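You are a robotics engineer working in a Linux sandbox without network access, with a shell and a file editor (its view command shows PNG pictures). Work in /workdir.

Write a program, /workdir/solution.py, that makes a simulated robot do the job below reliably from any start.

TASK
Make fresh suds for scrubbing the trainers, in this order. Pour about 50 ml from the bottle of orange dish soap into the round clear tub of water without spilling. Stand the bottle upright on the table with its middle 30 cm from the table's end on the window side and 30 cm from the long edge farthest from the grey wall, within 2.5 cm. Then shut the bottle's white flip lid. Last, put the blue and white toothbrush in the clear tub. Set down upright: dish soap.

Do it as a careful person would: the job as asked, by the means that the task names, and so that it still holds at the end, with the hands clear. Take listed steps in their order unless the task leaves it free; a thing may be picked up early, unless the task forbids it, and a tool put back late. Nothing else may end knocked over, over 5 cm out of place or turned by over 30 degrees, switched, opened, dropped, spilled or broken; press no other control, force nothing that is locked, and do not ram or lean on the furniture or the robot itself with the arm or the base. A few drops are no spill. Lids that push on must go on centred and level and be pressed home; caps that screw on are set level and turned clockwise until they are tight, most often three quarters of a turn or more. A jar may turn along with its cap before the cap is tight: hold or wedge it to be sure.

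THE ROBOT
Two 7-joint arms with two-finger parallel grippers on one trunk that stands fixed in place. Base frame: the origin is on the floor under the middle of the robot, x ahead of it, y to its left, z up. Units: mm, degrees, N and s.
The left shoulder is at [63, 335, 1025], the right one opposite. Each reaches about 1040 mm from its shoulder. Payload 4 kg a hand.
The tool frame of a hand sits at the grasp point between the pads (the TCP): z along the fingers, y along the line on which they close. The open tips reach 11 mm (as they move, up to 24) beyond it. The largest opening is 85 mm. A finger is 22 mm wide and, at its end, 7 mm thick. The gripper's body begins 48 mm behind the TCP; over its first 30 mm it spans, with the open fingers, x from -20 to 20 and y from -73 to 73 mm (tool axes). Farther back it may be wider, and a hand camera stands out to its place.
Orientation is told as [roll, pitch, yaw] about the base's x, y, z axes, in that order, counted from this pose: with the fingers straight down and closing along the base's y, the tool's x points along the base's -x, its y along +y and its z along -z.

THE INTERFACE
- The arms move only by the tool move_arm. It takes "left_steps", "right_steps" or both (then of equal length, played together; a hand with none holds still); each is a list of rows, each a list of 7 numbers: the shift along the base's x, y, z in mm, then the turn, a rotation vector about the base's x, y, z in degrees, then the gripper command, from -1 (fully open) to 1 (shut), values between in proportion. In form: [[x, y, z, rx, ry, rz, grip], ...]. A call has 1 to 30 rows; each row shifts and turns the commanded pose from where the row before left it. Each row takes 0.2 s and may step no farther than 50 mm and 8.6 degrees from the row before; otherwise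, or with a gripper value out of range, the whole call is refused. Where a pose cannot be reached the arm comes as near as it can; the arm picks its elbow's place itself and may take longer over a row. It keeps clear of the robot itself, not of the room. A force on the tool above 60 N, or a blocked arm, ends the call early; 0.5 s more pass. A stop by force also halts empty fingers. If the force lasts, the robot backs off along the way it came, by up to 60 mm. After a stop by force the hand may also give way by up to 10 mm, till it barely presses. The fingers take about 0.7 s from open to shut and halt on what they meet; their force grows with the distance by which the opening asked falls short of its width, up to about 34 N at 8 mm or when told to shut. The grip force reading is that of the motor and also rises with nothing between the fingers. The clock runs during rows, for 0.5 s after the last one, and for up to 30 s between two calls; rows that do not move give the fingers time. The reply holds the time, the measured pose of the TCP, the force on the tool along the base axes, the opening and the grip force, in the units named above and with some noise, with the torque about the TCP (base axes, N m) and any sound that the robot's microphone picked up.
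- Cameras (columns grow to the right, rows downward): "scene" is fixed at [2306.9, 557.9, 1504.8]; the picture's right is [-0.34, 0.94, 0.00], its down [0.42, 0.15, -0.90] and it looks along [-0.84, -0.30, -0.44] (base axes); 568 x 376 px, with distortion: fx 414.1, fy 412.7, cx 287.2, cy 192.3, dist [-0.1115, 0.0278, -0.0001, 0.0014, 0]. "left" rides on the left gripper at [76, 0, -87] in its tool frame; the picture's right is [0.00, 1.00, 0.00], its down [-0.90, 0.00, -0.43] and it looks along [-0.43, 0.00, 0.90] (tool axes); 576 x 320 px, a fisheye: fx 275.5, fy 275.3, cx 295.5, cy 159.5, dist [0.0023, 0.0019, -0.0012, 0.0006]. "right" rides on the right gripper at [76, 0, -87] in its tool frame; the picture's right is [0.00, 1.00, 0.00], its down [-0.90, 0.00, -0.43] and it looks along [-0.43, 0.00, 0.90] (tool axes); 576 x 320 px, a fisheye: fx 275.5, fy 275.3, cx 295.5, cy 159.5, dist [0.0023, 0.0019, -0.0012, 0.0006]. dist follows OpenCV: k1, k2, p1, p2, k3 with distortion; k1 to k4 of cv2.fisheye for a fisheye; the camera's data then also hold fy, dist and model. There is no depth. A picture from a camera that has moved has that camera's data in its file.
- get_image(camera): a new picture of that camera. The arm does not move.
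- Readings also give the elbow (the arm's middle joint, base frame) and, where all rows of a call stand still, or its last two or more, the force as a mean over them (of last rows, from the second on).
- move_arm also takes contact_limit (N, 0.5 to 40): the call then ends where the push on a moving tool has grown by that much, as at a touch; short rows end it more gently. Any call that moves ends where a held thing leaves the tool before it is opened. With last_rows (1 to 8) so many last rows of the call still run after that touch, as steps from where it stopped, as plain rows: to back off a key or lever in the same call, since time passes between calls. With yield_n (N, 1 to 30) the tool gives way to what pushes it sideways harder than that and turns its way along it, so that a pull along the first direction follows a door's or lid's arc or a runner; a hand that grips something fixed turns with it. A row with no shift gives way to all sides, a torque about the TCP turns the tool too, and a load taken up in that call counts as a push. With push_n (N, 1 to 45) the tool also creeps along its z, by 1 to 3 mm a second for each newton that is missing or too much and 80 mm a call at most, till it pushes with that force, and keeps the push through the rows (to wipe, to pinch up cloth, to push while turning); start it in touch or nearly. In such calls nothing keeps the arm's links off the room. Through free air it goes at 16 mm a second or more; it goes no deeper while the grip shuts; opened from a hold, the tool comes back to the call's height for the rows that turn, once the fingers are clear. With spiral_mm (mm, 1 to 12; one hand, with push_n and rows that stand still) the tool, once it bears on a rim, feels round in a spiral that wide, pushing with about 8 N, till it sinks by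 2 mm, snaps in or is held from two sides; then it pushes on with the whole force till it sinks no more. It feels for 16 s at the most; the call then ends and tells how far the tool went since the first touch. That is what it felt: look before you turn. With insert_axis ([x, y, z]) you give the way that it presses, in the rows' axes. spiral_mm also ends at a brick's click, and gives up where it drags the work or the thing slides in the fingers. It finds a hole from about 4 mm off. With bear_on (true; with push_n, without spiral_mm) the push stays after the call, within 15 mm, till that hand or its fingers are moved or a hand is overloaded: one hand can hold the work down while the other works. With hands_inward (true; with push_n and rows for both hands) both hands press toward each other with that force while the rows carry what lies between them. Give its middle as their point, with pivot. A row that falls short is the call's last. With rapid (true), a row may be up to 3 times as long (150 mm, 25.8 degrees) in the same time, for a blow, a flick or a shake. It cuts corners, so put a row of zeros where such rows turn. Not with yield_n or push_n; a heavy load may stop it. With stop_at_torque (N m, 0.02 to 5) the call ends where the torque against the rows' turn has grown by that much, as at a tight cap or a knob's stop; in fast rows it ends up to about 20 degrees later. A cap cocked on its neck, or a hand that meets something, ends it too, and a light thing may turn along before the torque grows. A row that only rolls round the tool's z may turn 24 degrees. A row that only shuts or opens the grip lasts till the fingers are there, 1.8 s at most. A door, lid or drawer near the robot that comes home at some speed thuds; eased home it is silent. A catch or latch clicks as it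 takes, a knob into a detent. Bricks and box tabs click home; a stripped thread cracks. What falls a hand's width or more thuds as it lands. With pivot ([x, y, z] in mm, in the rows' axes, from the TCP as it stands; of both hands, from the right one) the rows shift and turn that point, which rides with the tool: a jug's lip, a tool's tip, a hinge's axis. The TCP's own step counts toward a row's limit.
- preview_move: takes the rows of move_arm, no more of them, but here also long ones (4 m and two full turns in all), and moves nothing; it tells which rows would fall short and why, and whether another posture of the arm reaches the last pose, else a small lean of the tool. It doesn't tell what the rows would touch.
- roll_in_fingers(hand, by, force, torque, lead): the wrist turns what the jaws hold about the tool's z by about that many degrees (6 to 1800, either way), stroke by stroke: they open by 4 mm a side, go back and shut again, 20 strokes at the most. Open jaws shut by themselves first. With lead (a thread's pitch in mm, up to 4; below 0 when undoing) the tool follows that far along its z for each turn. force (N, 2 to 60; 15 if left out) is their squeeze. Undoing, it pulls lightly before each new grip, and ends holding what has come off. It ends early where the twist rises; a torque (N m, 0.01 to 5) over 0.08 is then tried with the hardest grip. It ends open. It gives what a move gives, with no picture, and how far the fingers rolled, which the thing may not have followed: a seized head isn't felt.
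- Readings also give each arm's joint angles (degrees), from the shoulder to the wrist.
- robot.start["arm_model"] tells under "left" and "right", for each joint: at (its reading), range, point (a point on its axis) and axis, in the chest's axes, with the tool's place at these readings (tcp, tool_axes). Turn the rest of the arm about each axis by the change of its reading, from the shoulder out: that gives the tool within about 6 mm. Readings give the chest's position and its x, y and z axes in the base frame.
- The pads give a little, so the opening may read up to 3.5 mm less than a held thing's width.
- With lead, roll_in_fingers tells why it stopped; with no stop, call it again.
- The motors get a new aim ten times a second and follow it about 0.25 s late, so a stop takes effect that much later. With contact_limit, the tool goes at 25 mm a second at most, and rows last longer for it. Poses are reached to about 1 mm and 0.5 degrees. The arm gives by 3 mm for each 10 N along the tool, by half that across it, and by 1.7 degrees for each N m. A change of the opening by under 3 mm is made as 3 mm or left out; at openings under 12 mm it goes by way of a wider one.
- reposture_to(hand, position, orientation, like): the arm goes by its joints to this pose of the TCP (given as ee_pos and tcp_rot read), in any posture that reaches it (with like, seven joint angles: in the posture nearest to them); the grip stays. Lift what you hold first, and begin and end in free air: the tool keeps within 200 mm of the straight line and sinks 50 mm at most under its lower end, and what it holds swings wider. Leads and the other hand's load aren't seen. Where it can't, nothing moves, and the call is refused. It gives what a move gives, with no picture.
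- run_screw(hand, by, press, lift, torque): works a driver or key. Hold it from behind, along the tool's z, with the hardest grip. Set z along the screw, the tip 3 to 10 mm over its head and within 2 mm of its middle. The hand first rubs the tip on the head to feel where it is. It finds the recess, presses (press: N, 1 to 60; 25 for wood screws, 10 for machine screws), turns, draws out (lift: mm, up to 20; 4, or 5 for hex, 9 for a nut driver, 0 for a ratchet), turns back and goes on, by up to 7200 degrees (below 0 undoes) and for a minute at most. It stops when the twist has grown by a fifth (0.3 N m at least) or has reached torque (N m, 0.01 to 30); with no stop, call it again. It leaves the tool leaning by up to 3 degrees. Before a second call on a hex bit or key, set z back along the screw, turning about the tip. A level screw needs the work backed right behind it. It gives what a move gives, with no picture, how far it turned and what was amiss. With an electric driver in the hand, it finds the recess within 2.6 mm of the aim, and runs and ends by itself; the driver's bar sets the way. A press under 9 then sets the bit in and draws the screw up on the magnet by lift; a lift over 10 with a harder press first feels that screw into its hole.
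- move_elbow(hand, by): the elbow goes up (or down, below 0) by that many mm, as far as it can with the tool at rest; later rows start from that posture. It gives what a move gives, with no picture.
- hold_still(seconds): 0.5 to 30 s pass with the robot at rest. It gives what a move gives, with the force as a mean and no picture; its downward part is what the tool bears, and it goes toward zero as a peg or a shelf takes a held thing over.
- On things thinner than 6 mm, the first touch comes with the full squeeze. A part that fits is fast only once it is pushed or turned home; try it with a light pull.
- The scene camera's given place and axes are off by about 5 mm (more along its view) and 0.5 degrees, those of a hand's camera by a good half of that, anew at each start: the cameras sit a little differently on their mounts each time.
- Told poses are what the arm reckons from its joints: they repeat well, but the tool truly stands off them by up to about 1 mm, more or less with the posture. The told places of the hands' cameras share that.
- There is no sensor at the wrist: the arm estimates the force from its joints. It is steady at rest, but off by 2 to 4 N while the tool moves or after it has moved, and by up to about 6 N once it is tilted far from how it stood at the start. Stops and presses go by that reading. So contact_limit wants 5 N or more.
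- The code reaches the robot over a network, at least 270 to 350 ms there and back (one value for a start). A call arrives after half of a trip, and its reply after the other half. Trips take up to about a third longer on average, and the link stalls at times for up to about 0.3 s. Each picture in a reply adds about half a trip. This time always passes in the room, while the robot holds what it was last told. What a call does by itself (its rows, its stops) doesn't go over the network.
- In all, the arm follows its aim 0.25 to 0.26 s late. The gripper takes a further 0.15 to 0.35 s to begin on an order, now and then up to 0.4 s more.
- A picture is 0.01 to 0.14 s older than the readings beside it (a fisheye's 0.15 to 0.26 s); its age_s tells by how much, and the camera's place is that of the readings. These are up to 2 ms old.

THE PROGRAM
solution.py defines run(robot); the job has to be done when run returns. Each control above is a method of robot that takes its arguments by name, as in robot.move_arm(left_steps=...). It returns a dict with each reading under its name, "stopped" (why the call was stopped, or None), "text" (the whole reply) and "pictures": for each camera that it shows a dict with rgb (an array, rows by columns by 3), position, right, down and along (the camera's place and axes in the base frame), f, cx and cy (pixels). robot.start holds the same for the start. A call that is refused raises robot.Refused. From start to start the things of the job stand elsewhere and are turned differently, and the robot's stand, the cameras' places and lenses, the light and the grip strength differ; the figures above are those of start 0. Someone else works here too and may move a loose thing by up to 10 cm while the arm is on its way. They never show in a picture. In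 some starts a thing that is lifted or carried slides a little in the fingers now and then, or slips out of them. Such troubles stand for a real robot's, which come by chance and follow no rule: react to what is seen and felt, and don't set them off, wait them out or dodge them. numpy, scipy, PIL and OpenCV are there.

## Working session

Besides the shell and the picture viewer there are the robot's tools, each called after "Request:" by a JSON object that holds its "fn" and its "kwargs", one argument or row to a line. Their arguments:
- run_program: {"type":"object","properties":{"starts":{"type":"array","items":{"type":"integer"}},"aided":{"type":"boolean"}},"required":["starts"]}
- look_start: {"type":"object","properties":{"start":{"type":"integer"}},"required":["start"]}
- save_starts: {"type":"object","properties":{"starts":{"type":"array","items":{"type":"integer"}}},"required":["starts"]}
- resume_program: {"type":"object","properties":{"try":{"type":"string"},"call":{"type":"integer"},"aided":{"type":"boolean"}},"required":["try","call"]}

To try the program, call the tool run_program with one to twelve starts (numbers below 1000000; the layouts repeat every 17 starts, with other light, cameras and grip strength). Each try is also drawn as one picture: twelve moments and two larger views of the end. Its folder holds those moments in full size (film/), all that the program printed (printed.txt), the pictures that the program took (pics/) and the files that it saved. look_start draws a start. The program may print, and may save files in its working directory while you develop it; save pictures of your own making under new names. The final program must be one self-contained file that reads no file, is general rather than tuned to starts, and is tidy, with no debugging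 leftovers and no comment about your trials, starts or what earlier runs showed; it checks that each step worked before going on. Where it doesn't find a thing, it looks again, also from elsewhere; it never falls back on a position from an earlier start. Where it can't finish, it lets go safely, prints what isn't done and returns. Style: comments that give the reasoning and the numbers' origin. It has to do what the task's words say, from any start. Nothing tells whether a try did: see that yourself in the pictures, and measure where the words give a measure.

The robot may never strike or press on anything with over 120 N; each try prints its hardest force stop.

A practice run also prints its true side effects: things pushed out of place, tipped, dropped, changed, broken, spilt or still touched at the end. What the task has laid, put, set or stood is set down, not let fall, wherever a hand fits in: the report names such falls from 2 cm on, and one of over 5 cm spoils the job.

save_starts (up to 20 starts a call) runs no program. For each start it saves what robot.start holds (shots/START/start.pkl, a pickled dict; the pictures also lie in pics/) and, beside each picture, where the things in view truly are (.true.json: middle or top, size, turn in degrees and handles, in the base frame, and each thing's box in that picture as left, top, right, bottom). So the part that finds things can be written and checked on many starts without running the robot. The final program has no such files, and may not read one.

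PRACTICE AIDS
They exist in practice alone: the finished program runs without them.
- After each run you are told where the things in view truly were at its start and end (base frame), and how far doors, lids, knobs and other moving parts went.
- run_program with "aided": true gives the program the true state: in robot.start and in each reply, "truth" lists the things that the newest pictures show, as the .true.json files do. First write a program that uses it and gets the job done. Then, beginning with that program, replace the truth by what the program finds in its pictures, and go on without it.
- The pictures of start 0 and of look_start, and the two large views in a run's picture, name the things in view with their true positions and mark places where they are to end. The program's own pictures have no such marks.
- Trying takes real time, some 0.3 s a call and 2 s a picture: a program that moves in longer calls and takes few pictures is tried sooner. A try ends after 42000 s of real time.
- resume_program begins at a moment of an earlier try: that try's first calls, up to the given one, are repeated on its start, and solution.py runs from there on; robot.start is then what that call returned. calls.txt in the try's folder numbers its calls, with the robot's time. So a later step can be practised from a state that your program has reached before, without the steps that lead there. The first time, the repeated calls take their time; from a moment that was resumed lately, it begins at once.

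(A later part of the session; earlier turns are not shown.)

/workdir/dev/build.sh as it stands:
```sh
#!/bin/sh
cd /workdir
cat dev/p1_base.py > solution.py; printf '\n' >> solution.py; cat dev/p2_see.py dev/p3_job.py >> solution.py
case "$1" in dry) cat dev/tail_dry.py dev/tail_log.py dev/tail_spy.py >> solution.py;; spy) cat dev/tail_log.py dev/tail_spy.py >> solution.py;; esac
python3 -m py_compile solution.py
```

```bash
cd /workdir && sed -n 1,420p dev/p3_job.py
```

```text
# ------------------------------------------------------------------ plans

# Where the cameras look down on the table from, first choice first. From 500 mm up
# one picture takes in a hand's half of the job, and the hand is over everything.
LOOKOUTS = {
    "right": [looking((x, y, 1270), (x, y, TABLE), toward(0))
              for x, y in ((680, -250), (620, -80), (560, -380))],
    "left": [looking((x, y, 1230), (x + 60, aim, TABLE), toward(0))
             for x, y, aim in ((560, 280, 280), (560, 420, 380), (620, 190, 220))]}

# The bottle is carried with its foot 50 mm over the sprayer. The hands meet on the
# robot's midline, where both can lie level and face each other.
CARRY = SPRAYER_TOP + 50
MEETING, MEETING_HEADING = above((480, 0), CARRY), 95.0
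GRIP_DIP = 10.0      # the fingers point this far down, which lifts the wrist over the pots
FETCH_HEIGHT = 150.0  # and the hand's underside clears their 85 mm
POUR_HEIGHT = 100.0  # about the middle of the soap in the lying bottle
HANDS_APART = 48.0   # two hands on the bottle: a finger's width, and as much again to spare
SPOUT_OVER_TABLE = 175.0   # the pouring hand reaches 73 mm lower, and clears tray and brushes

# How a hand has the bottle: how high over its foot, and by what angle the fingers
# are turned from its long axis.
Hold = namedtuple("Hold", "height askew")


def width_across(askew):
    return 2 * math.hypot(BOTTLE_SHORT * cos(askew), BOTTLE_LONG * sin(askew))


def holding(foot, heading, hold):
    """The hand's pose on an upright bottle whose long axis has that heading.

    The bottle's near end stays 38 mm from the TCP, 10 mm short of the palm.
    """
    heading += hold.askew
    deep = 38 - width_across(90 - hold.askew) / 2
    return Pose(foot + UP * hold.height + deep * toward(heading), pointing(heading, GRIP_DIP))


def facing_away(heading):
    """Of the two headings of a long axis, that which leads away from the right arm."""
    return wrap(heading - 30, 180) + 30


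def plan_fetch(bottle, posts):
    """The hold nearest to end-on in which the right arm can lift the bottle.

    At 60 degrees askew the bottle is 78 mm wide, and only just fits the jaws.
    """
    heading = facing_away(bottle.heading)
    for askew in sorted(range(-60, 61, 2), key=abs):
        hold = Hold(FETCH_HEIGHT, askew)
        pose = holding(bottle.foot, heading, hold)
        if (in_reach("right", pose, loaded=True) and in_reach("right", backed(pose, 85))
                and clearance(hand_balls("right", pose), posts) > 0):
            return heading, hold
    raise Trouble("the bottle stands where the right hand can't take it")


def tipped(tub, heading, hold, tilt):
    """The left hand's pose with the bottle tipped to its right, over the bottle's broad side.

    So the pads lie over and under the bottle and fix its tilt, the open lid is
    beside the stream, and the spout is over the tub's middle when the soap runs.
    """
    upright = holding(above(tub, SPOUT_OVER_TABLE - hold.height), heading, hold)
    return Pose(upright.at + (SPOUT - hold.height + 5) * toward(heading + 90),
                rotation(toward(heading), tilt) @ upright.axes)


def plan_pour(tub, hold, posts):
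    """The left hand's heading for the pour; at -30 degrees its joints are mid-range."""
    for heading in (-30, -15, -45, 0, 15):
        pose = tipped(tub, heading, hold, 95)
        if (all(in_reach("left", stage, loaded=True) for stage in (pose, shifted(pose, UP * 220)))
                and clearance(hand_balls("left", pose), posts) > 25):
            return heading
    raise Trouble("the tub stands where the left hand can't pour into it")


def plan_pulse(level, amount):
    """The onset, the tilt beyond it and the rows to stay there, for an amount of soap.

    About 5 degrees beyond the onset, half a degree of error changes the flow by
    only a twentieth. The two rows there and back pour as much as 1.3 at rest.
    """
    ramps = 1.3
    rows = max(round(amount / (FLOW * math.sqrt(5) * ROW_TIME) - ramps), 0)
    beyond = (amount / ((rows + ramps) * ROW_TIME * FLOW)) ** 2
    sinking = ONSET_PER_MM * amount / ML_PER_MM / 2   # the onset grows as the soap runs out
    return ONSET_EMPTY - ONSET_PER_MM * level, min(beyond + sinking, 8.4), rows


def along_path(poses, count=6):
    return [between(first, second, share) for first, second in zip(poses, poses[1:])
            for share in np.linspace(0, 1, count)]


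def twist(pose):
    """How far the hanging left hand is rolled from its last joint's mid-range."""
    outward = backed(pose, WRIST).at - SHOULDERS["left"]
    return wrap(heading_of(pose.axes[:, 0]) - heading_of(outward))


BrushPlan = namedtuple("BrushPlan", "pick carry put")

# The toothbrush is longer than the tub is wide. It goes in head first, to 6 mm short
# of the floor's far edge, and lies on the rim; each end is let go 4 mm over its rest.
BRUSH_TIP_IN = np.array([6 - TUB_FLOOR, 12.0])               # outward, up
BRUSH_ON_RIM = np.array([TUB_RIM, TUB_HEIGHT + BRUSH_RADIUS + 4])
BRUSH_SLOPE = heading_of(BRUSH_ON_RIM - BRUSH_TIP_IN)


def brush_moves(brush, tub, from_tip, flip, lean, tail, roll):
    """The left hand's poses for one way of taking the toothbrush and laying it in.

    The fingers lean along the brush at the pick. In the tub its tail points along
    a heading, and it is rolled about its length.
    """
    ahead = toward(brush.heading)
    axes = tool_axes(flip * (ahead * cos(lean) + UP * sin(lean)), ahead * sin(lean) - UP * cos(lean))
    # The nearly shut tips reach 23.5 mm past the TCP; their lower corner stays 2 mm up.
    tips = above(brush.tip - from_tip * ahead, 2 + 11 * abs(sin(lean)))
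    pick = Pose(tips - 23.5 * axes[:, 2], axes)
    down = -toward(tail) * cos(BRUSH_SLOPE) - UP * sin(BRUSH_SLOPE)
    laid = rotation(down, roll) @ tool_axes(down, unit(UP - down * down[2])) @ tool_axes(ahead, UP).T
    tip = tub + BRUSH_TIP_IN[0] * toward(tail) + BRUSH_TIP_IN[1] * UP
    put = Pose(tip + laid @ (pick.at - brush.tip), laid @ axes)
    # Carried low, with the tip 30 mm over the rim: a slip does no harm from there.
    lift = UP * (TUB_HEIGHT + 30)
    return BrushPlan(pick, [shifted(pick, lift), shifted(put, lift - UP * BRUSH_TIP_IN[1])], put)


def plan_brush(brush, tub, posts, laces):
    """The simplest way to move the toothbrush that keeps hand and brush off the sprayer.

    laces tells, for each place on the handle, how much lace the fingers would meet.
    The tail is to point left or toward the robot: tray and yellow tub crowd the rest.
    """
    def effort(way):
        from_tip, _, lean, tail, roll = way
        return (400 * laces[from_tip] + 0.15 * abs(from_tip - 105)   # it balances at 105
                + abs(lean) + 0.7 * abs(roll) + 0.1 * abs(tail - 135))

    ways = itertools.product(laces, (1, -1), (0, 12, -12, 24, -24), range(60, 211, 15),
                             (0, 15, -15, 30, -30))
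    length = brush.tip - np.outer(np.linspace(0, BRUSH_LENGTH, 9), toward(brush.heading))
    best, least = None, math.inf
    for way in sorted(ways, key=effort):
        if effort(way) >= least:
            break
        plan = pick, carry, put = brush_moves(brush, tub, *way)
        # The last joint has 175 degrees either way, and must not be led the wrong way round.
        if (max(abs(twist(pick)), abs(twist(put))) > 135 or abs(twist(put) - twist(pick)) > 160
                or not in_reach("left", put)):
            continue
        carried = along_path([pick, *carry, put])
        empty = (along_path([shifted(pick, UP * SPRAYER_TOP), backed(pick, 90), pick], 4)
                 + along_path([put, backed(put, 70), LOOKOUTS["left"][0]]))
        if not all(in_reach("left", pose) for pose in carried + empty):
            continue
        in_hand = (length - pick.at) @ pick.axes
        spots = np.vstack([pose.at + in_hand @ pose.axes.T for pose in carried])
        brush_gap = clearance(np.c_[spots, np.full(len(spots), BRUSH_RADIUS)], posts)
        hand_gap = clearance(np.vstack([hand_balls("left", pose) for pose in carried + empty]), posts)
        cost = effort(way) + 3 * max(40 - hand_gap, 0) + 3 * max(20 - brush_gap, 0)
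        if hand_gap > 5 and cost < least:
            best, least = plan, cost
    if best is None:
        raise Trouble("the toothbrush lies where the left hand can't take it")
    return best


# ------------------------------------------------------------------ the job

class Job:
    """The steps, and what is known between them."""

    def __init__(self, robot):
        readings = dict(robot.start)
        self.left, self.right = Arm(robot, "left", readings), Arm(robot, "right", readings)
        self.goal = self.tub = self.bottle = None
        self.posts = []
        self.holds = {}   # for the arms that have the bottle
        self.poured = 0.0

    def search(self, arm, what, finder, lookouts):
        """Look from one pose after another until a thing is found."""
        for pose in lookouts:
            if gap_between(arm.pose, pose) > 3:
                arm.move(pose)
            found = finder(arm.look())
            if found is not None:
                return found
        raise Trouble(f"{what} could not be seen")

    def retry(self, step, times=3):
        """Take a step that begins by looking, and again if it goes wrong."""
        for left in reversed(range(times)):
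            try:
                return step()
            except Trouble as trouble:
                if not left or self.holds:
                    raise
                print(f"Once more: {trouble}.")

    # --- Looking round

    def survey(self):
        left, right = self.left, self.right
        for arm in (right, left):
            arm.camera_forward()
        self.goal = self.search(right, "the table's corner", find_goal, LOOKOUTS["right"])
        self.bottle = self.search(right, "the bottle", lambda view: find_bottle(view, (700, -80), 300),
                                  LOOKOUTS["right"])
        self.tub = self.search(left, "the tub", lambda view: find_tub(view, (720, 260), 260),
                               LOOKOUTS["left"])
        for poses in zip(LOOKOUTS["right"], LOOKOUTS["left"]):
            views = [self.search(arm, "the table", lambda view: view, [pose])
                     for arm, pose in zip((right, left), poses)]
            self.posts = find_sprayer(views, (660, 110), 260) or []
            if self.posts:
                break
        # Level hands want the wrists turned over, which keeps them off their limits.
        left.reposture(self.left_waiting(), like=[0, 30, 0, 110, 90, -75, -40])
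        right.reposture(Pose(above((700, -200), 410), pointing(30, GRIP_DIP)),
                        like=[0, 50, 0, 100, 0, -60, 0])

    @staticmethod
    def left_waiting():
        return Pose(MEETING + (0, 200, 130), pointing(-70, GRIP_DIP))

    def look_at_bottle(self):
        """Find the standing bottle near where it was, and return the view of it.

        From above and aslant, the oval shows its heading and the lid its side.
        """
        for _ in range(3):
            foot, axis = self.bottle.foot, facing_away(self.bottle.heading)
            heading = min(axis - 45 if axis > 20 else axis + 45, 60)
            lookouts = [looking(foot - back * toward(heading + turn) + UP * high, foot + UP * 110)
                        for turn, back, high in ((0, 200, 400), (-25, 230, 430), (0, 280, 500))]

            def finder(view):
                bottle = find_bottle(view, foot, 140)
                return bottle and (bottle, view)

            self.bottle, view = self.search(self.right, "the standing bottle", finder, lookouts)
            if apart(self.bottle.foot, foot) < 30:   # else it is off the picture's middle
                break
        return view

    # --- Handling the bottle

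    def has_bottle(self, arm):
        return 2 * BOTTLE_SHORT - 6 < arm.read("width") < 2 * BOTTLE_LONG - 2

    def let_go(self, arm):
        """Open, and draw the fingers back until they are clear of the bottle."""
        arm.grip(OPEN)
        self.holds.pop(arm, None)
        arm.move(backed(arm.pose, 100), speed=100)

    def fetch_bottle(self):
        """Take the bottle in the right hand and lift it over the other things."""
        arm = self.right
        self.look_at_bottle()
        foot = self.bottle.foot
        heading, hold = plan_fetch(self.bottle, self.posts)
        grasp = holding(foot, heading, hold)
        arm.move(shifted(backed(grasp, 90), UP * 10))
        # A last look from here tells whether it is still there, and is truer sideways.
        seen = find_bottle(arm.look(), foot, 30)
        sideways = grasp.axes[:, 1]
        if seen is None or apart(seen.foot, foot) > 30 or abs((seen.foot - foot) @ sideways) > 12:
            arm.move(shifted(arm.pose, UP * 130))
            raise Trouble("the bottle is no longer where it was")
        grasp = shifted(grasp, sideways * ((seen.foot - foot) @ sideways))
        try:
            arm.move(backed(grasp, 70), grasp, speed=70)
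            arm.grip(SHUT)
            # Lifted only a little at first, a bottle that slips stays on its foot.
            arm.move(shifted(grasp, UP * 12), speed=40)
            arm.wait(0.5)
            if not self.has_bottle(arm):
                raise Trouble(f"the fingers closed to {arm.read('width'):.0f} mm, not on the bottle")
            arm.move(shifted(grasp, UP * 100), speed=120)
        except Trouble:
            if self.has_bottle(arm):
                self.touch_down(arm, arm.pose.at[2] - grasp.at[2] + 10)
            self.let_go(arm)
            raise
        # The jaws turn a skew bottle part of the way to end-on; its width tells how far.
        angles = np.linspace(0, hold.askew, 31)
        askew = min(angles, key=lambda angle: abs(width_across(angle) - arm.read("width")))
        self.holds[arm] = Hold(hold.height, askew)
        high = Pose(above(grasp.at, CARRY + hold.height),
                    pointing(min(heading + hold.askew, 60), GRIP_DIP))
        arm.move(high)

    def pass_bottle(self, giver, taker, height):
        """Pass the bottle from hand to hand; the giver lets go only once the taker has it."""
        headings = {self.right: MEETING_HEADING, self.left: MEETING_HEADING - 180}
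        giver.move(holding(MEETING, headings[giver], self.holds[giver]))
        hold = Hold(height, 0.0)
        grasp = holding(MEETING, headings[taker], hold)
        if not self.has_bottle(giver):
            raise Trouble(f"the bottle is no longer in the {giver.side} hand")
        try:
            taker.move(backed(grasp, 95))
            taker.move(grasp, speed=80)
            taker.grip(SHUT)
            if not self.has_bottle(taker):
                raise Trouble(f"the {taker.side} hand did not get hold of the bottle")
        except Trouble:
            self.let_go(taker)
            raise
        self.holds[taker] = hold
        self.let_go(giver)

    def take_bottle_back(self):
        """The right hand takes it over the left one, or under it if it has slid far down."""
        height = self.holds[self.left].height
        over = max(height + HANDS_APART, FETCH_HEIGHT)
        self.pass_bottle(self.left, self.right, over if over < SHOULDER - 20 else height - HANDS_APART)
        self.left.move(self.left_waiting())

    def touch_down(self, arm, depth):
        """Lower the bottle until the table bears it.

        The felt force wavers by 4 N in motion, so 6 N is the least to go by, and a
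        touch is believed only if it is felt twice at one height.
        """
        lowest, last = arm.pose.at[2] - depth, math.inf
        for _ in range(5):
            if not arm.feel(-UP * max(arm.pose.at[2] - lowest, 8), 6):
                break
            if abs(arm.pose.at[2] - last) < 4:
                return
            last = arm.pose.at[2]
        raise Trouble("the table was not felt under the bottle")

    def set_down(self, arm, place, headings):
        hold = self.holds[arm]
        for heading in headings:
            pose = holding(place, heading - hold.askew, hold)
            if all(in_reach(arm.side, shifted(pose, UP * up), loaded=True) for up in (0, CARRY)):
                break
        # The last 45 mm are felt out, as the bottle may have slid down in the fingers.
        arm.move(shifted(pose, UP * CARRY), shifted(pose, UP * 45))
        self.touch_down(arm, 70)
        self.let_go(arm)
        self.bottle = self.bottle._replace(foot=place, heading=heading - hold.askew)

    # --- Pouring

    def measure(self, settle):
        """Show the bottle end-on to the right camera, and read its level.

        Against the pale wall and from just under the surface, the level is a sharp
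        line. The foot's height also tells how far the bottle has slid.
        """
        hold = self.holds[self.left]
        eye = MEETING - 230 * toward(MEETING_HEADING) + UP * (self.bottle.level - 30)
        lookouts = [looking(eye + UP * up, eye + UP * (up - 60) + 230 * toward(MEETING_HEADING))
                    for up in (0, -15, 15)]
        if gap_between(self.right.pose, lookouts[0]) > 150:
            self.right.move(shifted(lookouts[0], UP * 100), lookouts[0])
        self.left.move(holding(MEETING, MEETING_HEADING - 180, hold))
        self.left.wait(settle)
        foot, level = self.search(self.right, "the soap's level",
                                  lambda view: read_level(view, MEETING, MEETING_HEADING), lookouts)
        self.holds[self.left] = hold._replace(height=hold.height + MEETING[2] - foot)
        return level

    def pour_once(self, level, amount):
        """Take the bottle to the tub, pour about that much and right it again."""
        left, right, hold = self.left, self.right, self.holds[self.left]
        for _ in range(4):
            heading = plan_pour(self.tub, hold, self.posts)
            tip = partial(tipped, self.tub, heading, hold)
            upright = shifted(tip(0), UP * (CARRY + hold.height - SPOUT_OVER_TABLE))
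            way = [upright, shifted(tip(45), UP * 90), tip(70)]   # nothing runs before 85
            left.move(upright)
            lookouts = [looking(self.tub - 300 * toward(side) + UP * 450, self.tub + UP * 130)
                        for side in (65, 45, 80)]
            if gap_between(right.pose, lookouts[0]) > 150:
                right.move(shifted(right.pose, UP * 100), lookouts[0])
            try:
                left.move(*way[1:], spin=25)
                # The tub is looked for at the last moment, in case it has been moved.
                aimed_at = self.tub
                self.tub = self.search(right, "the tub", lambda view: find_tub(view, aimed_at, 140),
                                       lookouts)
                if apart(self.tub, aimed_at) < 16:
                    return self.pulse(tip, *plan_pulse(level, amount))
            finally:
                left.move(*way[::-1], spin=25)
        raise Trouble("the tub does not stay in one place")

    def pulse(self, tip, onset, beyond, rows):
        """Tip the bottle past the onset and back in one call, which no delay can stretch."""
        arm = self.left
        arm.move(tip(onset - 5), spin=12)
        arm.wait(1.5)   # the thick soap creeps up to the neck
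        tilts = [onset] + [onset + beyond] * (rows + 1) + [onset, onset - 7, onset - 14]
        axes = [arm.pose.axes] + [tip(tilt).axes for tilt in tilts]
        stopped = arm.play([np.r_[0, 0, 0, turn_between(*pair)] for pair in zip(axes, axes[1:])])
        if stopped:
            raise Trouble(f"the pour was cut short ({stopped})")
        arm.wait(1.5)   # the last drops fall while the spout is over the tub

    def pour_soap(self):
        self.survey()
        self.retry(self.fetch_bottle, 4)
        self.pass_bottle(self.right, self.left, POUR_HEIGHT)
        full = level = self.measure(settle=1)
        # Soap can be added but not taken back, so each pour aims a little short.
        for _ in range(4):
            self.pour_once(level, 0.96 * (DOSE - self.poured))
```

```bash
cd /workdir && sed -n 420,600p dev/p3_job.py; cat dev/tail_dry.py dev/tail_log.py dev/tail_spy.py; cat dev/d.sh dev/mont.py dev/data.py dev/env.py
```

```text
            self.pour_once(level, 0.96 * (DOSE - self.poured))
            level = self.measure(settle=22)   # so long the film takes to run off the wall
            self.poured = (full - level) * ML_PER_MM
            if self.poured > 0.87 * DOSE:
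                break
        print(f"The level has sunk by {full - level:.1f} mm: {self.poured:.0f} ml are poured.")
        if abs(self.poured - DOSE) > 0.2 * DOSE:
            return f"{self.poured:.0f} ml were poured instead of {DOSE:.0f}"

    # --- Standing the bottle and shutting it

    def stand_bottle(self):
        """Stand the bottle at its place, and put it there again if it is seen elsewhere.

        Half the tolerance is kept for the error in seeing the table's corner.
        """
        if self.left in self.holds:
            self.take_bottle_back()
        for _ in range(3):
            if self.right in self.holds:
                self.set_down(self.right, self.goal, range(45, -1, -3))
            view = self.look_at_bottle()
            if apart(self.bottle.foot, self.goal) < PLACE_TOLERANCE / 2:
                return view
            self.retry(self.fetch_bottle)
        raise Trouble("the bottle does not stay at its place")

    def press_lid(self):
        """Fold the lid over with the shut fingertips, and press it until it clicks."""
        arm = self.right
        front, angle = find_lid(self.stand_bottle(), self.bottle)
        hinge = self.bottle.foot - HINGE_OUT * toward(front) + UP * HINGE_UP

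        def fingertip(heading, ahead, up):
            # The tips' lower edge is 24 mm past the TCP and 11 mm under it.
            axes = pointing(heading, 20)
            return Pose(hinge + ahead * toward(front) + UP * up - axes @ (-11, 0, 24), axes)

        headings = [heading for heading in range(-45, 76, 3)
                    if in_reach("right", fingertip(heading, 28, 0))]
        tip = partial(fingertip, min(headings, key=lambda heading: abs(wrap(heading - front))))
        # The tips start 36 mm behind the lid and meet it 28 mm from its hinge. They end
        # over its far half, 10 mm past the bottle's axis and well within its foot.
        start = tip(28 * cos(angle) - 36 * sin(angle), 28 * sin(angle) + 36 * cos(angle))
        arm.grip(SHUT)
        try:
            arm.move(backed(start, 40), start, speed=120)
            arm.heard = ""
            arm.move(tip(-14, 28), tip(28, 24), speed=30)
            for force in (15, 25, 35, 40):   # no harder than its catch needs
                arm.feel(-UP * 22, force, step=1.5)
                if "click" in arm.heard:
                    return
                if arm.pose.at[2] < tip(28, 0).at[2]:
                    break
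            raise Trouble("the lid did not click")
        finally:
            clear = tip(28, 55)
            arm.move(clear, speed=40)
            arm.move(backed(clear, 90))
            arm.grip(OPEN)

    def shut_lid(self):
        self.retry(self.press_lid)
        _, angle = find_lid(self.stand_bottle(), self.bottle)
        if angle > 45:
            return f"the lid clicked but looks {angle:.0f} degrees open"

    # --- The toothbrush

    def brush_in_tub(self, view):
        """Whether the toothbrush is seen lying on the rim with its head in the tub."""
        height = BRUSH_TIP_IN[1] - 4 + BRUSH_BLUE * sin(BRUSH_SLOPE)
        brush = find_brush(view, self.tub, 130, height, BRUSH_SLOPE)
        return brush is not None and apart(brush.tip, self.tub) < TUB_RIM

    def move_brush(self):
        arm = self.left

        def finder(view):
            brush = find_brush(view, (660, 300), 260)
            return brush and (brush, view)

        self.tub = self.search(arm, "the tub", lambda view: find_tub(view, self.tub, 140),
                               LOOKOUTS["left"])
        brush, view = self.search(arm, "the toothbrush", finder, LOOKOUTS["left"])
        laces = {from_tip: lace_beside(view, brush, from_tip) for from_tip in range(95, 156, 15)}
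        pick, carry, put = plan_brush(brush, self.tub, self.posts, laces)
        try:
            arm.jaws = jaws_for(36)   # 11 mm to spare each side, and little room for a lace
            arm.move(shifted(pick, UP * SPRAYER_TOP), backed(pick, 90))
            # A last look from here tells whether it is still there, and is truer sideways.
            seen = find_brush(arm.look(), pick.at, 30)
            if (seen is None or apart(seen.tip, brush.tip) > 20
                    or abs(wrap(seen.heading - brush.heading)) > 8):
                raise Trouble("the toothbrush is no longer where it was")
            across = toward(seen.heading + 90)
            pick = shifted(pick, across * ((seen.tip - pick.at) @ across))
            arm.move(backed(pick, 15), speed=120)
            arm.move(pick, speed=40)
            arm.grip(SHUT)
            arm.move(shifted(pick, UP * 12), speed=40)
            if not BRUSH_RADIUS < arm.read("width") < 2.5 * BRUSH_RADIUS:
                raise Trouble(f"the fingers closed to {arm.read('width'):.0f} mm, not on the toothbrush")
            arm.move(*carry, speed=120, spin=30)
            arm.move(put, speed=50)
            arm.grip(jaws_for(26))
            arm.move(backed(put, 70), speed=80)
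        except Trouble:
            if arm.jaws == SHUT and arm.read("width") > BRUSH_RADIUS:
                arm.move(carry[0], pick, speed=60)   # it is laid back, not let fall
            arm.grip(jaws_for(36))
            arm.move(Pose(above(arm.pose.at, SPRAYER_TOP + 25), arm.pose.axes), speed=120)
            raise
        finally:
            arm.move(LOOKOUTS["left"][0])
            arm.grip(OPEN)
        self.search(arm, "the toothbrush in the tub", lambda view: self.brush_in_tub(view) or None,
                    LOOKOUTS["left"][:2])

    def put_brush(self):
        self.left.reposture(LOOKOUTS["left"][0], like=[20, 10, 20, 95, 0, 55, 0])
        self.retry(self.move_brush, 4)
        self.stand_bottle()   # a last look: it must not have been moved meanwhile

    # --- Giving up

    def free_hands(self):
        """Stand the bottle if a hand still has it, so that nothing is let fall."""
        for arm in list(self.holds):
            if not self.has_bottle(arm):
                arm.grip(OPEN)
                del self.holds[arm]
        if self.left in self.holds:
            try:
                self.take_bottle_back()
            except Trouble:   # the cloth is bare between the tub and the table's left edge
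                self.set_down(self.left, self.tub + (0, 150, 0), range(-30, 1, 5))
        if self.right in self.holds:
            self.set_down(self.right, self.goal, range(45, -1, -3))


def run(robot):
    job = Job(robot)
    steps = [("pouring the soap", job.pour_soap),
             ("standing the bottle", lambda: job.stand_bottle() and None),
             ("shutting the lid", job.shut_lid),
             ("putting the toothbrush in the tub", job.put_brush)]
    for done, (name, step) in enumerate(steps):
        try:
            flaw = step()
        except Trouble as trouble:
            print(f"Stopped: {trouble}.")
            print("Not done: " + "; ".join(name for name, _ in steps[done:]) + ".")
            try:
                job.free_hands()
            except Trouble as further:
                print(f"The bottle could not be set down: {further}.")
            return
        print(f"Not as asked: {name}: {flaw}." if flaw else f"Done: {name}.")


# ---- DEV ONLY: no tilt
_tipped=tipped
def tipped(tub,heading,hold,tilt):
    p=_tipped(tub,heading,hold,0 if tilt!=95 else 95)
    return p if tilt in(0,95) else shifted(p,UP*60)
def _pulse(self,tip,*a): say('PULSE',a); self.fake=15
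Job.pulse=_pulse
_measure=Job.measure
def _m(self,settle):
    l=_measure(self,1); say('LEVEL',l,self.holds[self.left]); return l-getattr(self,'fake',0)
Job.measure=_m


# ---- DEV ONLY: log finders
def _wrapf(n):
    f=globals()[n]
    def g(*a,**k):
        r=f(*a,**k); say('   >',n,str(r if n!='plan_brush' else (r.pick.at,r.put.at,r.pick.axes[:,2],r.put.axes[:,2],a[3])).replace('\n','').replace('np.float64','').replace('array',''),'fit',_LAST[0]); return r
    globals()[n]=g
_LAST=[None]; _bf=best_fit
def best_fit(*a,**k):
    r=_bf(*a,**k); _LAST[0]=(np.round(r[0],1).tolist(),round(r[1],2)); return r
np.set_printoptions(precision=1,suppress=True,legacy='1.25')
for _n in('find_goal','find_bottle','find_lid','find_tub','find_sprayer','find_brush','read_level','plan_fetch','plan_pour','plan_pulse','plan_brush'): _wrapf(_n)


# ---- DEV ONLY
import pickle as _pk, time
def say(*a):
    with open('dbg.txt','a') as f: print(*a,file=f)
TAG=['']
class Spy:
    def __init__(s,robot):
        s.r=robot; s.start=robot.start; s.Refused=robot.Refused; s.log=[]; s.t0=time.time(); s.last=robot.start; s.truth={}; s.n=0
        s.note(robot.start)
        for c,p in robot.start['pictures'].items(): s.log.append(dict(tag='start',cam=c,pic=p,truth=robot.start.get('truth'),state=s.state()))
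    def state(s): return {k:v for k,v in s.last.items() if k not in('pictures','text','arm_model','truth')}
    def note(s,r):
        t=r.get('truth') or []
        for x in (t['things'] if isinstance(t,dict) else t): s.truth[x['name']]=x
    def __getattr__(s,name):
        def f(**k):
            import inspect
            who='/'.join(x.function for x in reversed(inspect.stack(0)[2:7]) if x.function not in('run','<module>','call','play','<lambda>','_run'))
            try: r=getattr(s.r,name)(**k)
            except s.Refused as e: say('REFUSED',name,e); raise
            s.n+=1; s.note(r)
            if 'left_ee_pos' in r: s.last=r
            if name=='get_image':
                s.log.append(dict(tag=TAG[0] or who,cam=k['camera'],pic=r['pictures'][k['camera']],truth=r.get('truth'),state=s.state())); TAG[0]=''
                say(f"#{s.n} [{time.time()-s.t0:.0f}] PIC {len(s.log)-1} {k['camera']} {s.log[-1]['tag']}")
            else:
                h='left' if 'left_steps' in k or k.get('hand')=='left' else 'right'
                extra=[l for l in r['text'].splitlines() if any(w in l.lower() for w in('sound','click','thud','short','hear'))]
                say(f"#{s.n} [{time.time()-s.t0:.0f}] t={r.get('time')} {who} {name if name!='move_arm' else len(k[h+'_steps'])} {h} p={r.get(h+'_ee_pos')} F={r.get(h+'_force')} {r.get(h+'_mean force') or ''} w={r.get(h+'_width')} q={np.round(r.get(h+'_joint angles',[])).astype(int).tolist()} el={np.round(r.get(h+'_elbow',[])).astype(int).tolist()} {r['stopped'] or ''} {extra or ''}")
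            return r
        return f
    def save(s): _pk.dump(s.log,open('log.pkl','wb'))
_run=run
def run(robot):
    global SPY
    SPY=Spy(robot)
    try: _run(SPY)
    except Exception:
        import traceback; say(traceback.format_exc()); print(traceback.format_exc()[-600:])
    finally: SPY.save()
#!/bin/sh
# usage: d.sh RUN grep-from-pattern nlines
sed "s/_run_code\///; s/ F=/ F/; s/, /,/g; s/the force on the tool changed.*/CONTACT/; s/; the commanded pose.*//; s/'name': //; s/stopped in row/ST/; s/ el=\[[^]]*\]//" runs/$1/dbg.txt | sed -n "/$2/,\$p" | cut -c1-170 | head -${3:-30}
import pickle,sys,cv2,numpy as np
def mont(ims,out,cols=3,scale=1.0,tags=None):
    o=[]
    for i,im in enumerate(ims):
        im=cv2.resize(np.ascontiguousarray(im[...,::-1]),None,fx=scale,fy=scale,interpolation=cv2.INTER_CUBIC)
        if tags: cv2.putText(im,str(tags[i]),(5,18),0,0.55,(0,0,255),2)
        o.append(im)
    H=max(i.shape[0] for i in o); W=max(i.shape[1] for i in o)
    o=[cv2.copyMakeBorder(i,0,H-i.shape[0],0,W-i.shape[1],cv2.BORDER_CONSTANT) for i in o]
    while len(o)%cols: o.append(np.zeros_like(o[0]))
    cv2.imwrite(out,np.vstack([np.hstack(o[k:k+cols]) for k in range(0,len(o),cols)]))
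if __name__=='__main__':
    L=pickle.load(open(sys.argv[1]+'/log.pkl','rb'))
    sel=eval(sys.argv[2]) if len(sys.argv)>2 and sys.argv[2]!='all' else range(len(L))
    mont([L[i]['pic']['rgb'] for i in sel],'dev/m.jpg',int(sys.argv[3]) if len(sys.argv)>3 else 3,float(sys.argv[4]) if len(sys.argv)>4 else 1,[f"{i} {L[i]['tag']}" for i in sel])
import pickle,glob,json,sys,numpy as np,cv2
sys.path.insert(0,'dev')
from mont import mont
def things(t):
    t=t or []
    return {x['name']:x for x in (t['things'] if isinstance(t,dict) else t)}
def load(pat):
    out={}
    for d in sorted(glob.glob('runs/'+pat)):
        try: L=pickle.load(open(d+'/log.pkl','rb'))
        except Exception: continue
        T={}
        for e in L:
            T={**T,**things(e['truth'])}; e['T']=T
        out[d[5:]]=L
    return out
def tagged(L,*tags): return [e for e in L if e['tag'] in tags]
def offset(L):
    for e in L:
        if 'clear water tub' in e['T']: return np.array(e['T']['clear water tub']['centre'][:2])-[703,249]
def shots():
    out={}
    for s in [0,1,2,3,4,5,6,8,9,10,11,12,13,14,15,16]:
        T={}
        for f in glob.glob(f'shots/{s}/pics/*.true.json'): T.update(things(json.load(open(f))))
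        out[s]=(pickle.load(open(f'shots/{s}/start.pkl','rb'))['pictures'],T)
    return out
import sys,time; sys.path.insert(0,'dev')
from data import *
exec(open('dev/p1_base.py').read()+open('dev/p2_see.py').read()+open('dev/p3_job.py').read())
np.set_printoptions(precision=2,suppress=True,linewidth=200)
```

```bash
cd /workdir && sh dev/build.sh dry
```

```text
(no output)
```

Request:
{"fn": "run_program", "kwargs": {
  "starts": [0,2,3,9],
  "aided": true
}}

```text
start 0: the program ran to its end; ended at 194 s after 86 calls; force stops 0; side effects: none; picture: runs/012_start0/film.png
truly, at the start (base frame, mm): dish soap bottle middle [612.0, -36.0, 843.0], turned -72.0 degrees; clear water tub middle [703.0, 249.0, 748.0], turned -180.0 degrees; shoe washing table top [997.0, -15.0, 720.0], turned -180.0 degrees; dish soap flip lid middle [619.0, -57.0, 987.0], turned to 88.0 degrees (shut 0.0, open 150.0); blue toothbrush middle [575.0, 210.0, 728.0], turned -52.0 degrees; water sprayer trigger middle [569.0, 148.0, 908.0], turned to -0.0 degrees (shut 0.0, open 24.0); red brush pot middle [532.0, -168.0, 763.0], turned -180.0 degrees; green brush pot middle [632.0, -150.0, 763.0], turned -180.0 degrees; clear water sprayer middle [576.0, 108.0, 837.0], turned -80.0 degrees
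truly, at the end (base frame, mm): dish soap bottle middle [793.0, -196.0, 843.0], turned -136.0 degrees; clear water tub middle [703.0, 249.0, 748.0], turned 180.0 degrees; shoe washing table top [997.0, -15.0, 720.0], turned -180.0 degrees; dish soap flip lid middle [793.0, -196.0, 973.0], turned to -0.0 degrees (shut 0.0, open 150.0); blue toothbrush middle [690.0, 278.0, 769.0], turned -58.0 degrees; water sprayer trigger middle [569.0, 148.0, 908.0], turned to -0.0 degrees (shut 0.0, open 24.0); green brush pot middle [632.0, -150.0, 763.0], turned -180.0 degrees; red brush pot middle [532.0, -168.0, 763.0], turned -180.0 degrees; clear water sprayer middle [576.0, 108.0, 837.0], turned -80.0 degrees; yellow soap tub middle [751.0, 69.0, 764.0], turned -163.0 degrees; beige shoelace middle [604.0, 339.0, 723.0]; beige shoelace middle [598.0, 345.0, 722.0]
truly, parts that move: dish soap flip lid turns from 0 (shut) to 150 (open) degrees: 88 at the start, -0 to 88.1 on the way, -0 at the end; water sprayer trigger turns from 0 (shut) to 24 (open) degrees: -0 at the start, -0 to -0 on the way, -0 at the end; white right trainer tongue turns from 0 (shut) to 150 (open) degrees: 150 at the start, 150 to 150 on the way, 150 at the end
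The level has sunk by 15.2 mm: 50 ml are poured.
Done: pouring the soap.
Done: standing the bottle.
Done: shutting the lid.
Done: putting the toothbrush in the tub.

start 2: the program ran to its end; ended at 209 s after 88 calls; force stops 0; side effects: none; picture: runs/012_start2/film.png
truly, at the start (base frame, mm): dish soap bottle middle [653.0, 90.0, 843.0], turned -72.0 degrees; clear water tub middle [753.0, 349.0, 748.0], turned 180.0 degrees; shoe washing table top [1047.0, 85.0, 720.0], turned 180.0 degrees; dish soap flip lid middle [660.0, 69.0, 987.0], turned to 88.0 degrees (shut 0.0, open 150.0); blue toothbrush middle [602.0, 368.0, 729.0], turned 111.0 degrees; water sprayer trigger middle [619.0, 248.0, 908.0], turned to -0.0 degrees (shut 0.0, open 24.0); clear water sprayer middle [626.0, 208.0, 837.0], turned -80.0 degrees
truly, at the end (base frame, mm): dish soap bottle middle [841.0, -103.0, 843.0], turned -136.0 degrees; clear water tub middle [753.0, 349.0, 748.0], turned 180.0 degrees; shoe washing table top [1047.0, 85.0, 720.0], turned 180.0 degrees; dish soap flip lid middle [841.0, -103.0, 973.0], turned to -0.0 degrees (shut 0.0, open 150.0); blue toothbrush middle [760.0, 380.0, 769.0], turned -107.0 degrees; water sprayer trigger middle [619.0, 248.0, 908.0], turned to -0.0 degrees (shut 0.0, open 24.0); green brush pot middle [682.0, -50.0, 763.0], turned 180.0 degrees; red brush pot middle [582.0, -68.0, 763.0], turned 180.0 degrees; clear water sprayer middle [626.0, 208.0, 837.0], turned -80.0 degrees; yellow soap tub middle [801.0, 169.0, 764.0], turned -163.0 degrees; beige shoelace middle [654.0, 439.0, 723.0]; beige shoelace middle [649.0, 445.0, 722.0]
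truly, parts that move: dish soap flip lid turns from 0 (shut) to 150 (open) degrees: 88 at the start, -0 to 88.2 on the way, -0 at the end; water sprayer trigger turns from 0 (shut) to 24 (open) degrees: -0 at the start, -0 to -0 on the way, -0 at the end; white right trainer tongue turns from 0 (shut) to 150 (open) degrees: 150 at the start, 150 to 150 on the way, 150 at the end
The level has sunk by 15.5 mm: 51 ml are poured.
Done: pouring the soap.
Done: standing the bottle.
Done: shutting the lid.
Done: putting the toothbrush in the tub.

start 3: the program ran to its end; ended at 203 s after 88 calls; force stops 0; side effects: none; picture: runs/012_start3/film.png
truly, at the start (base frame, mm): dish soap bottle middle [633.0, 23.0, 843.0], turned -72.0 degrees; clear water tub middle [803.0, 299.0, 748.0], turned 180.0 degrees; dish soap flip lid middle [640.0, 2.0, 987.0], turned to 88.0 degrees (shut 0.0, open 150.0); blue toothbrush middle [656.0, 460.0, 728.0], turned 41.0 degrees; water sprayer trigger middle [669.0, 198.0, 908.0], turned to -0.0 degrees (shut 0.0, open 24.0); red brush pot middle [632.0, -118.0, 763.0], turned 180.0 degrees; clear water sprayer middle [676.0, 158.0, 837.0], turned -80.0 degrees
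truly, at the end (base frame, mm): dish soap bottle middle [895.0, -149.0, 843.0], turned -135.0 degrees; clear water tub middle [803.0, 299.0, 748.0], turned 180.0 degrees; shoe washing table top [1097.0, 35.0, 720.0], turned 180.0 degrees; dish soap flip lid middle [895.0, -149.0, 973.0], turned to -0.0 degrees (shut 0.0, open 150.0); blue toothbrush middle [795.0, 329.0, 769.0], turned -76.0 degrees; water sprayer trigger middle [669.0, 198.0, 908.0], turned to -0.0 degrees (shut 0.0, open 24.0); green brush pot middle [732.0, -100.0, 763.0], turned 180.0 degrees; red brush pot middle [632.0, -118.0, 763.0], turned 180.0 degrees; clear water sprayer middle [676.0, 158.0, 837.0], turned -80.0 degrees; yellow soap tub middle [851.0, 119.0, 764.0], turned -163.0 degrees; beige shoelace middle [704.0, 389.0, 723.0]; beige shoelace middle [699.0, 394.0, 722.0]
truly, parts that move: dish soap flip lid turns from 0 (shut) to 150 (open) degrees: 88 at the start, -0 to 88.2 on the way, -0 at the end; water sprayer trigger turns from 0 (shut) to 24 (open) degrees: -0 at the start, -0 to -0 on the way, -0 at the end; white right trainer tongue turns from 0 (shut) to 150 (open) degrees: 150 at the start, 150 to 150 on the way, 150 at the end
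The level has sunk by 14.2 mm: 47 ml are poured.
Done: pouring the soap.
Done: standing the bottle.
Done: shutting the lid.
Done: putting the toothbrush in the tub.

start 9: the program ran to its end; ended at 264 s after 114 calls; force stops 0; side effects: none; picture: runs/012_start9/film.png
truly, at the start (base frame, mm): dish soap bottle middle [599.0, 72.0, 843.0], turned -72.0 degrees; clear water tub middle [703.0, 349.0, 748.0], turned 180.0 degrees; shoe washing table top [997.0, 85.0, 720.0], turned 180.0 degrees; dish soap flip lid middle [606.0, 51.0, 987.0], turned to 88.0 degrees (shut 0.0, open 150.0); blue toothbrush middle [546.0, 356.0, 728.0], turned 127.0 degrees; water sprayer trigger middle [569.0, 248.0, 908.0], turned to -0.0 degrees (shut 0.0, open 24.0); clear water sprayer middle [576.0, 208.0, 837.0], turned -80.0 degrees; red brush pot middle [532.0, -68.0, 763.0], turned 180.0 degrees; green brush pot middle [632.0, -50.0, 763.0], turned 180.0 degrees
truly, at the end (base frame, mm): dish soap bottle middle [790.0, -98.0, 843.0], turned -135.0 degrees; clear water tub middle [703.0, 349.0, 748.0], turned 180.0 degrees; shoe washing table top [997.0, 85.0, 720.0], turned 180.0 degrees; dish soap flip lid middle [790.0, -98.0, 973.0], turned to -0.0 degrees (shut 0.0, open 150.0); blue toothbrush middle [677.0, 331.0, 769.0], turned 30.0 degrees; water sprayer trigger middle [569.0, 248.0, 908.0], turned to -0.0 degrees (shut 0.0, open 24.0); green brush pot middle [632.0, -50.0, 763.0], turned 180.0 degrees; red brush pot middle [532.0, -68.0, 763.0], turned 180.0 degrees; clear water sprayer middle [576.0, 208.0, 837.0], turned -80.0 degrees; yellow soap tub middle [751.0, 169.0, 764.0], turned -163.0 degrees; beige shoelace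 middle [604.0, 439.0, 723.0]; beige shoelace middle [598.0, 444.0, 722.0]
truly, parts that move: dish soap flip lid turns from 0 (shut) to 150 (open) degrees: 88 at the start, -0 to 89.2 on the way, -0 at the end; water sprayer trigger turns from 0 (shut) to 24 (open) degrees: -0 at the start, -0 to -0 on the way, -0 at the end; white right trainer tongue turns from 0 (shut) to 150 (open) degrees: 150 at the start, 150 to 150 on the way, 150 at the end
The level has sunk by 15.8 mm: 52 ml are poured.
Done: pouring the soap.
Done: standing the bottle.
Done: shutting the lid.
Once more: the toothbrush is no longer where it was.
Done: putting the toothbrush in the tub.
```

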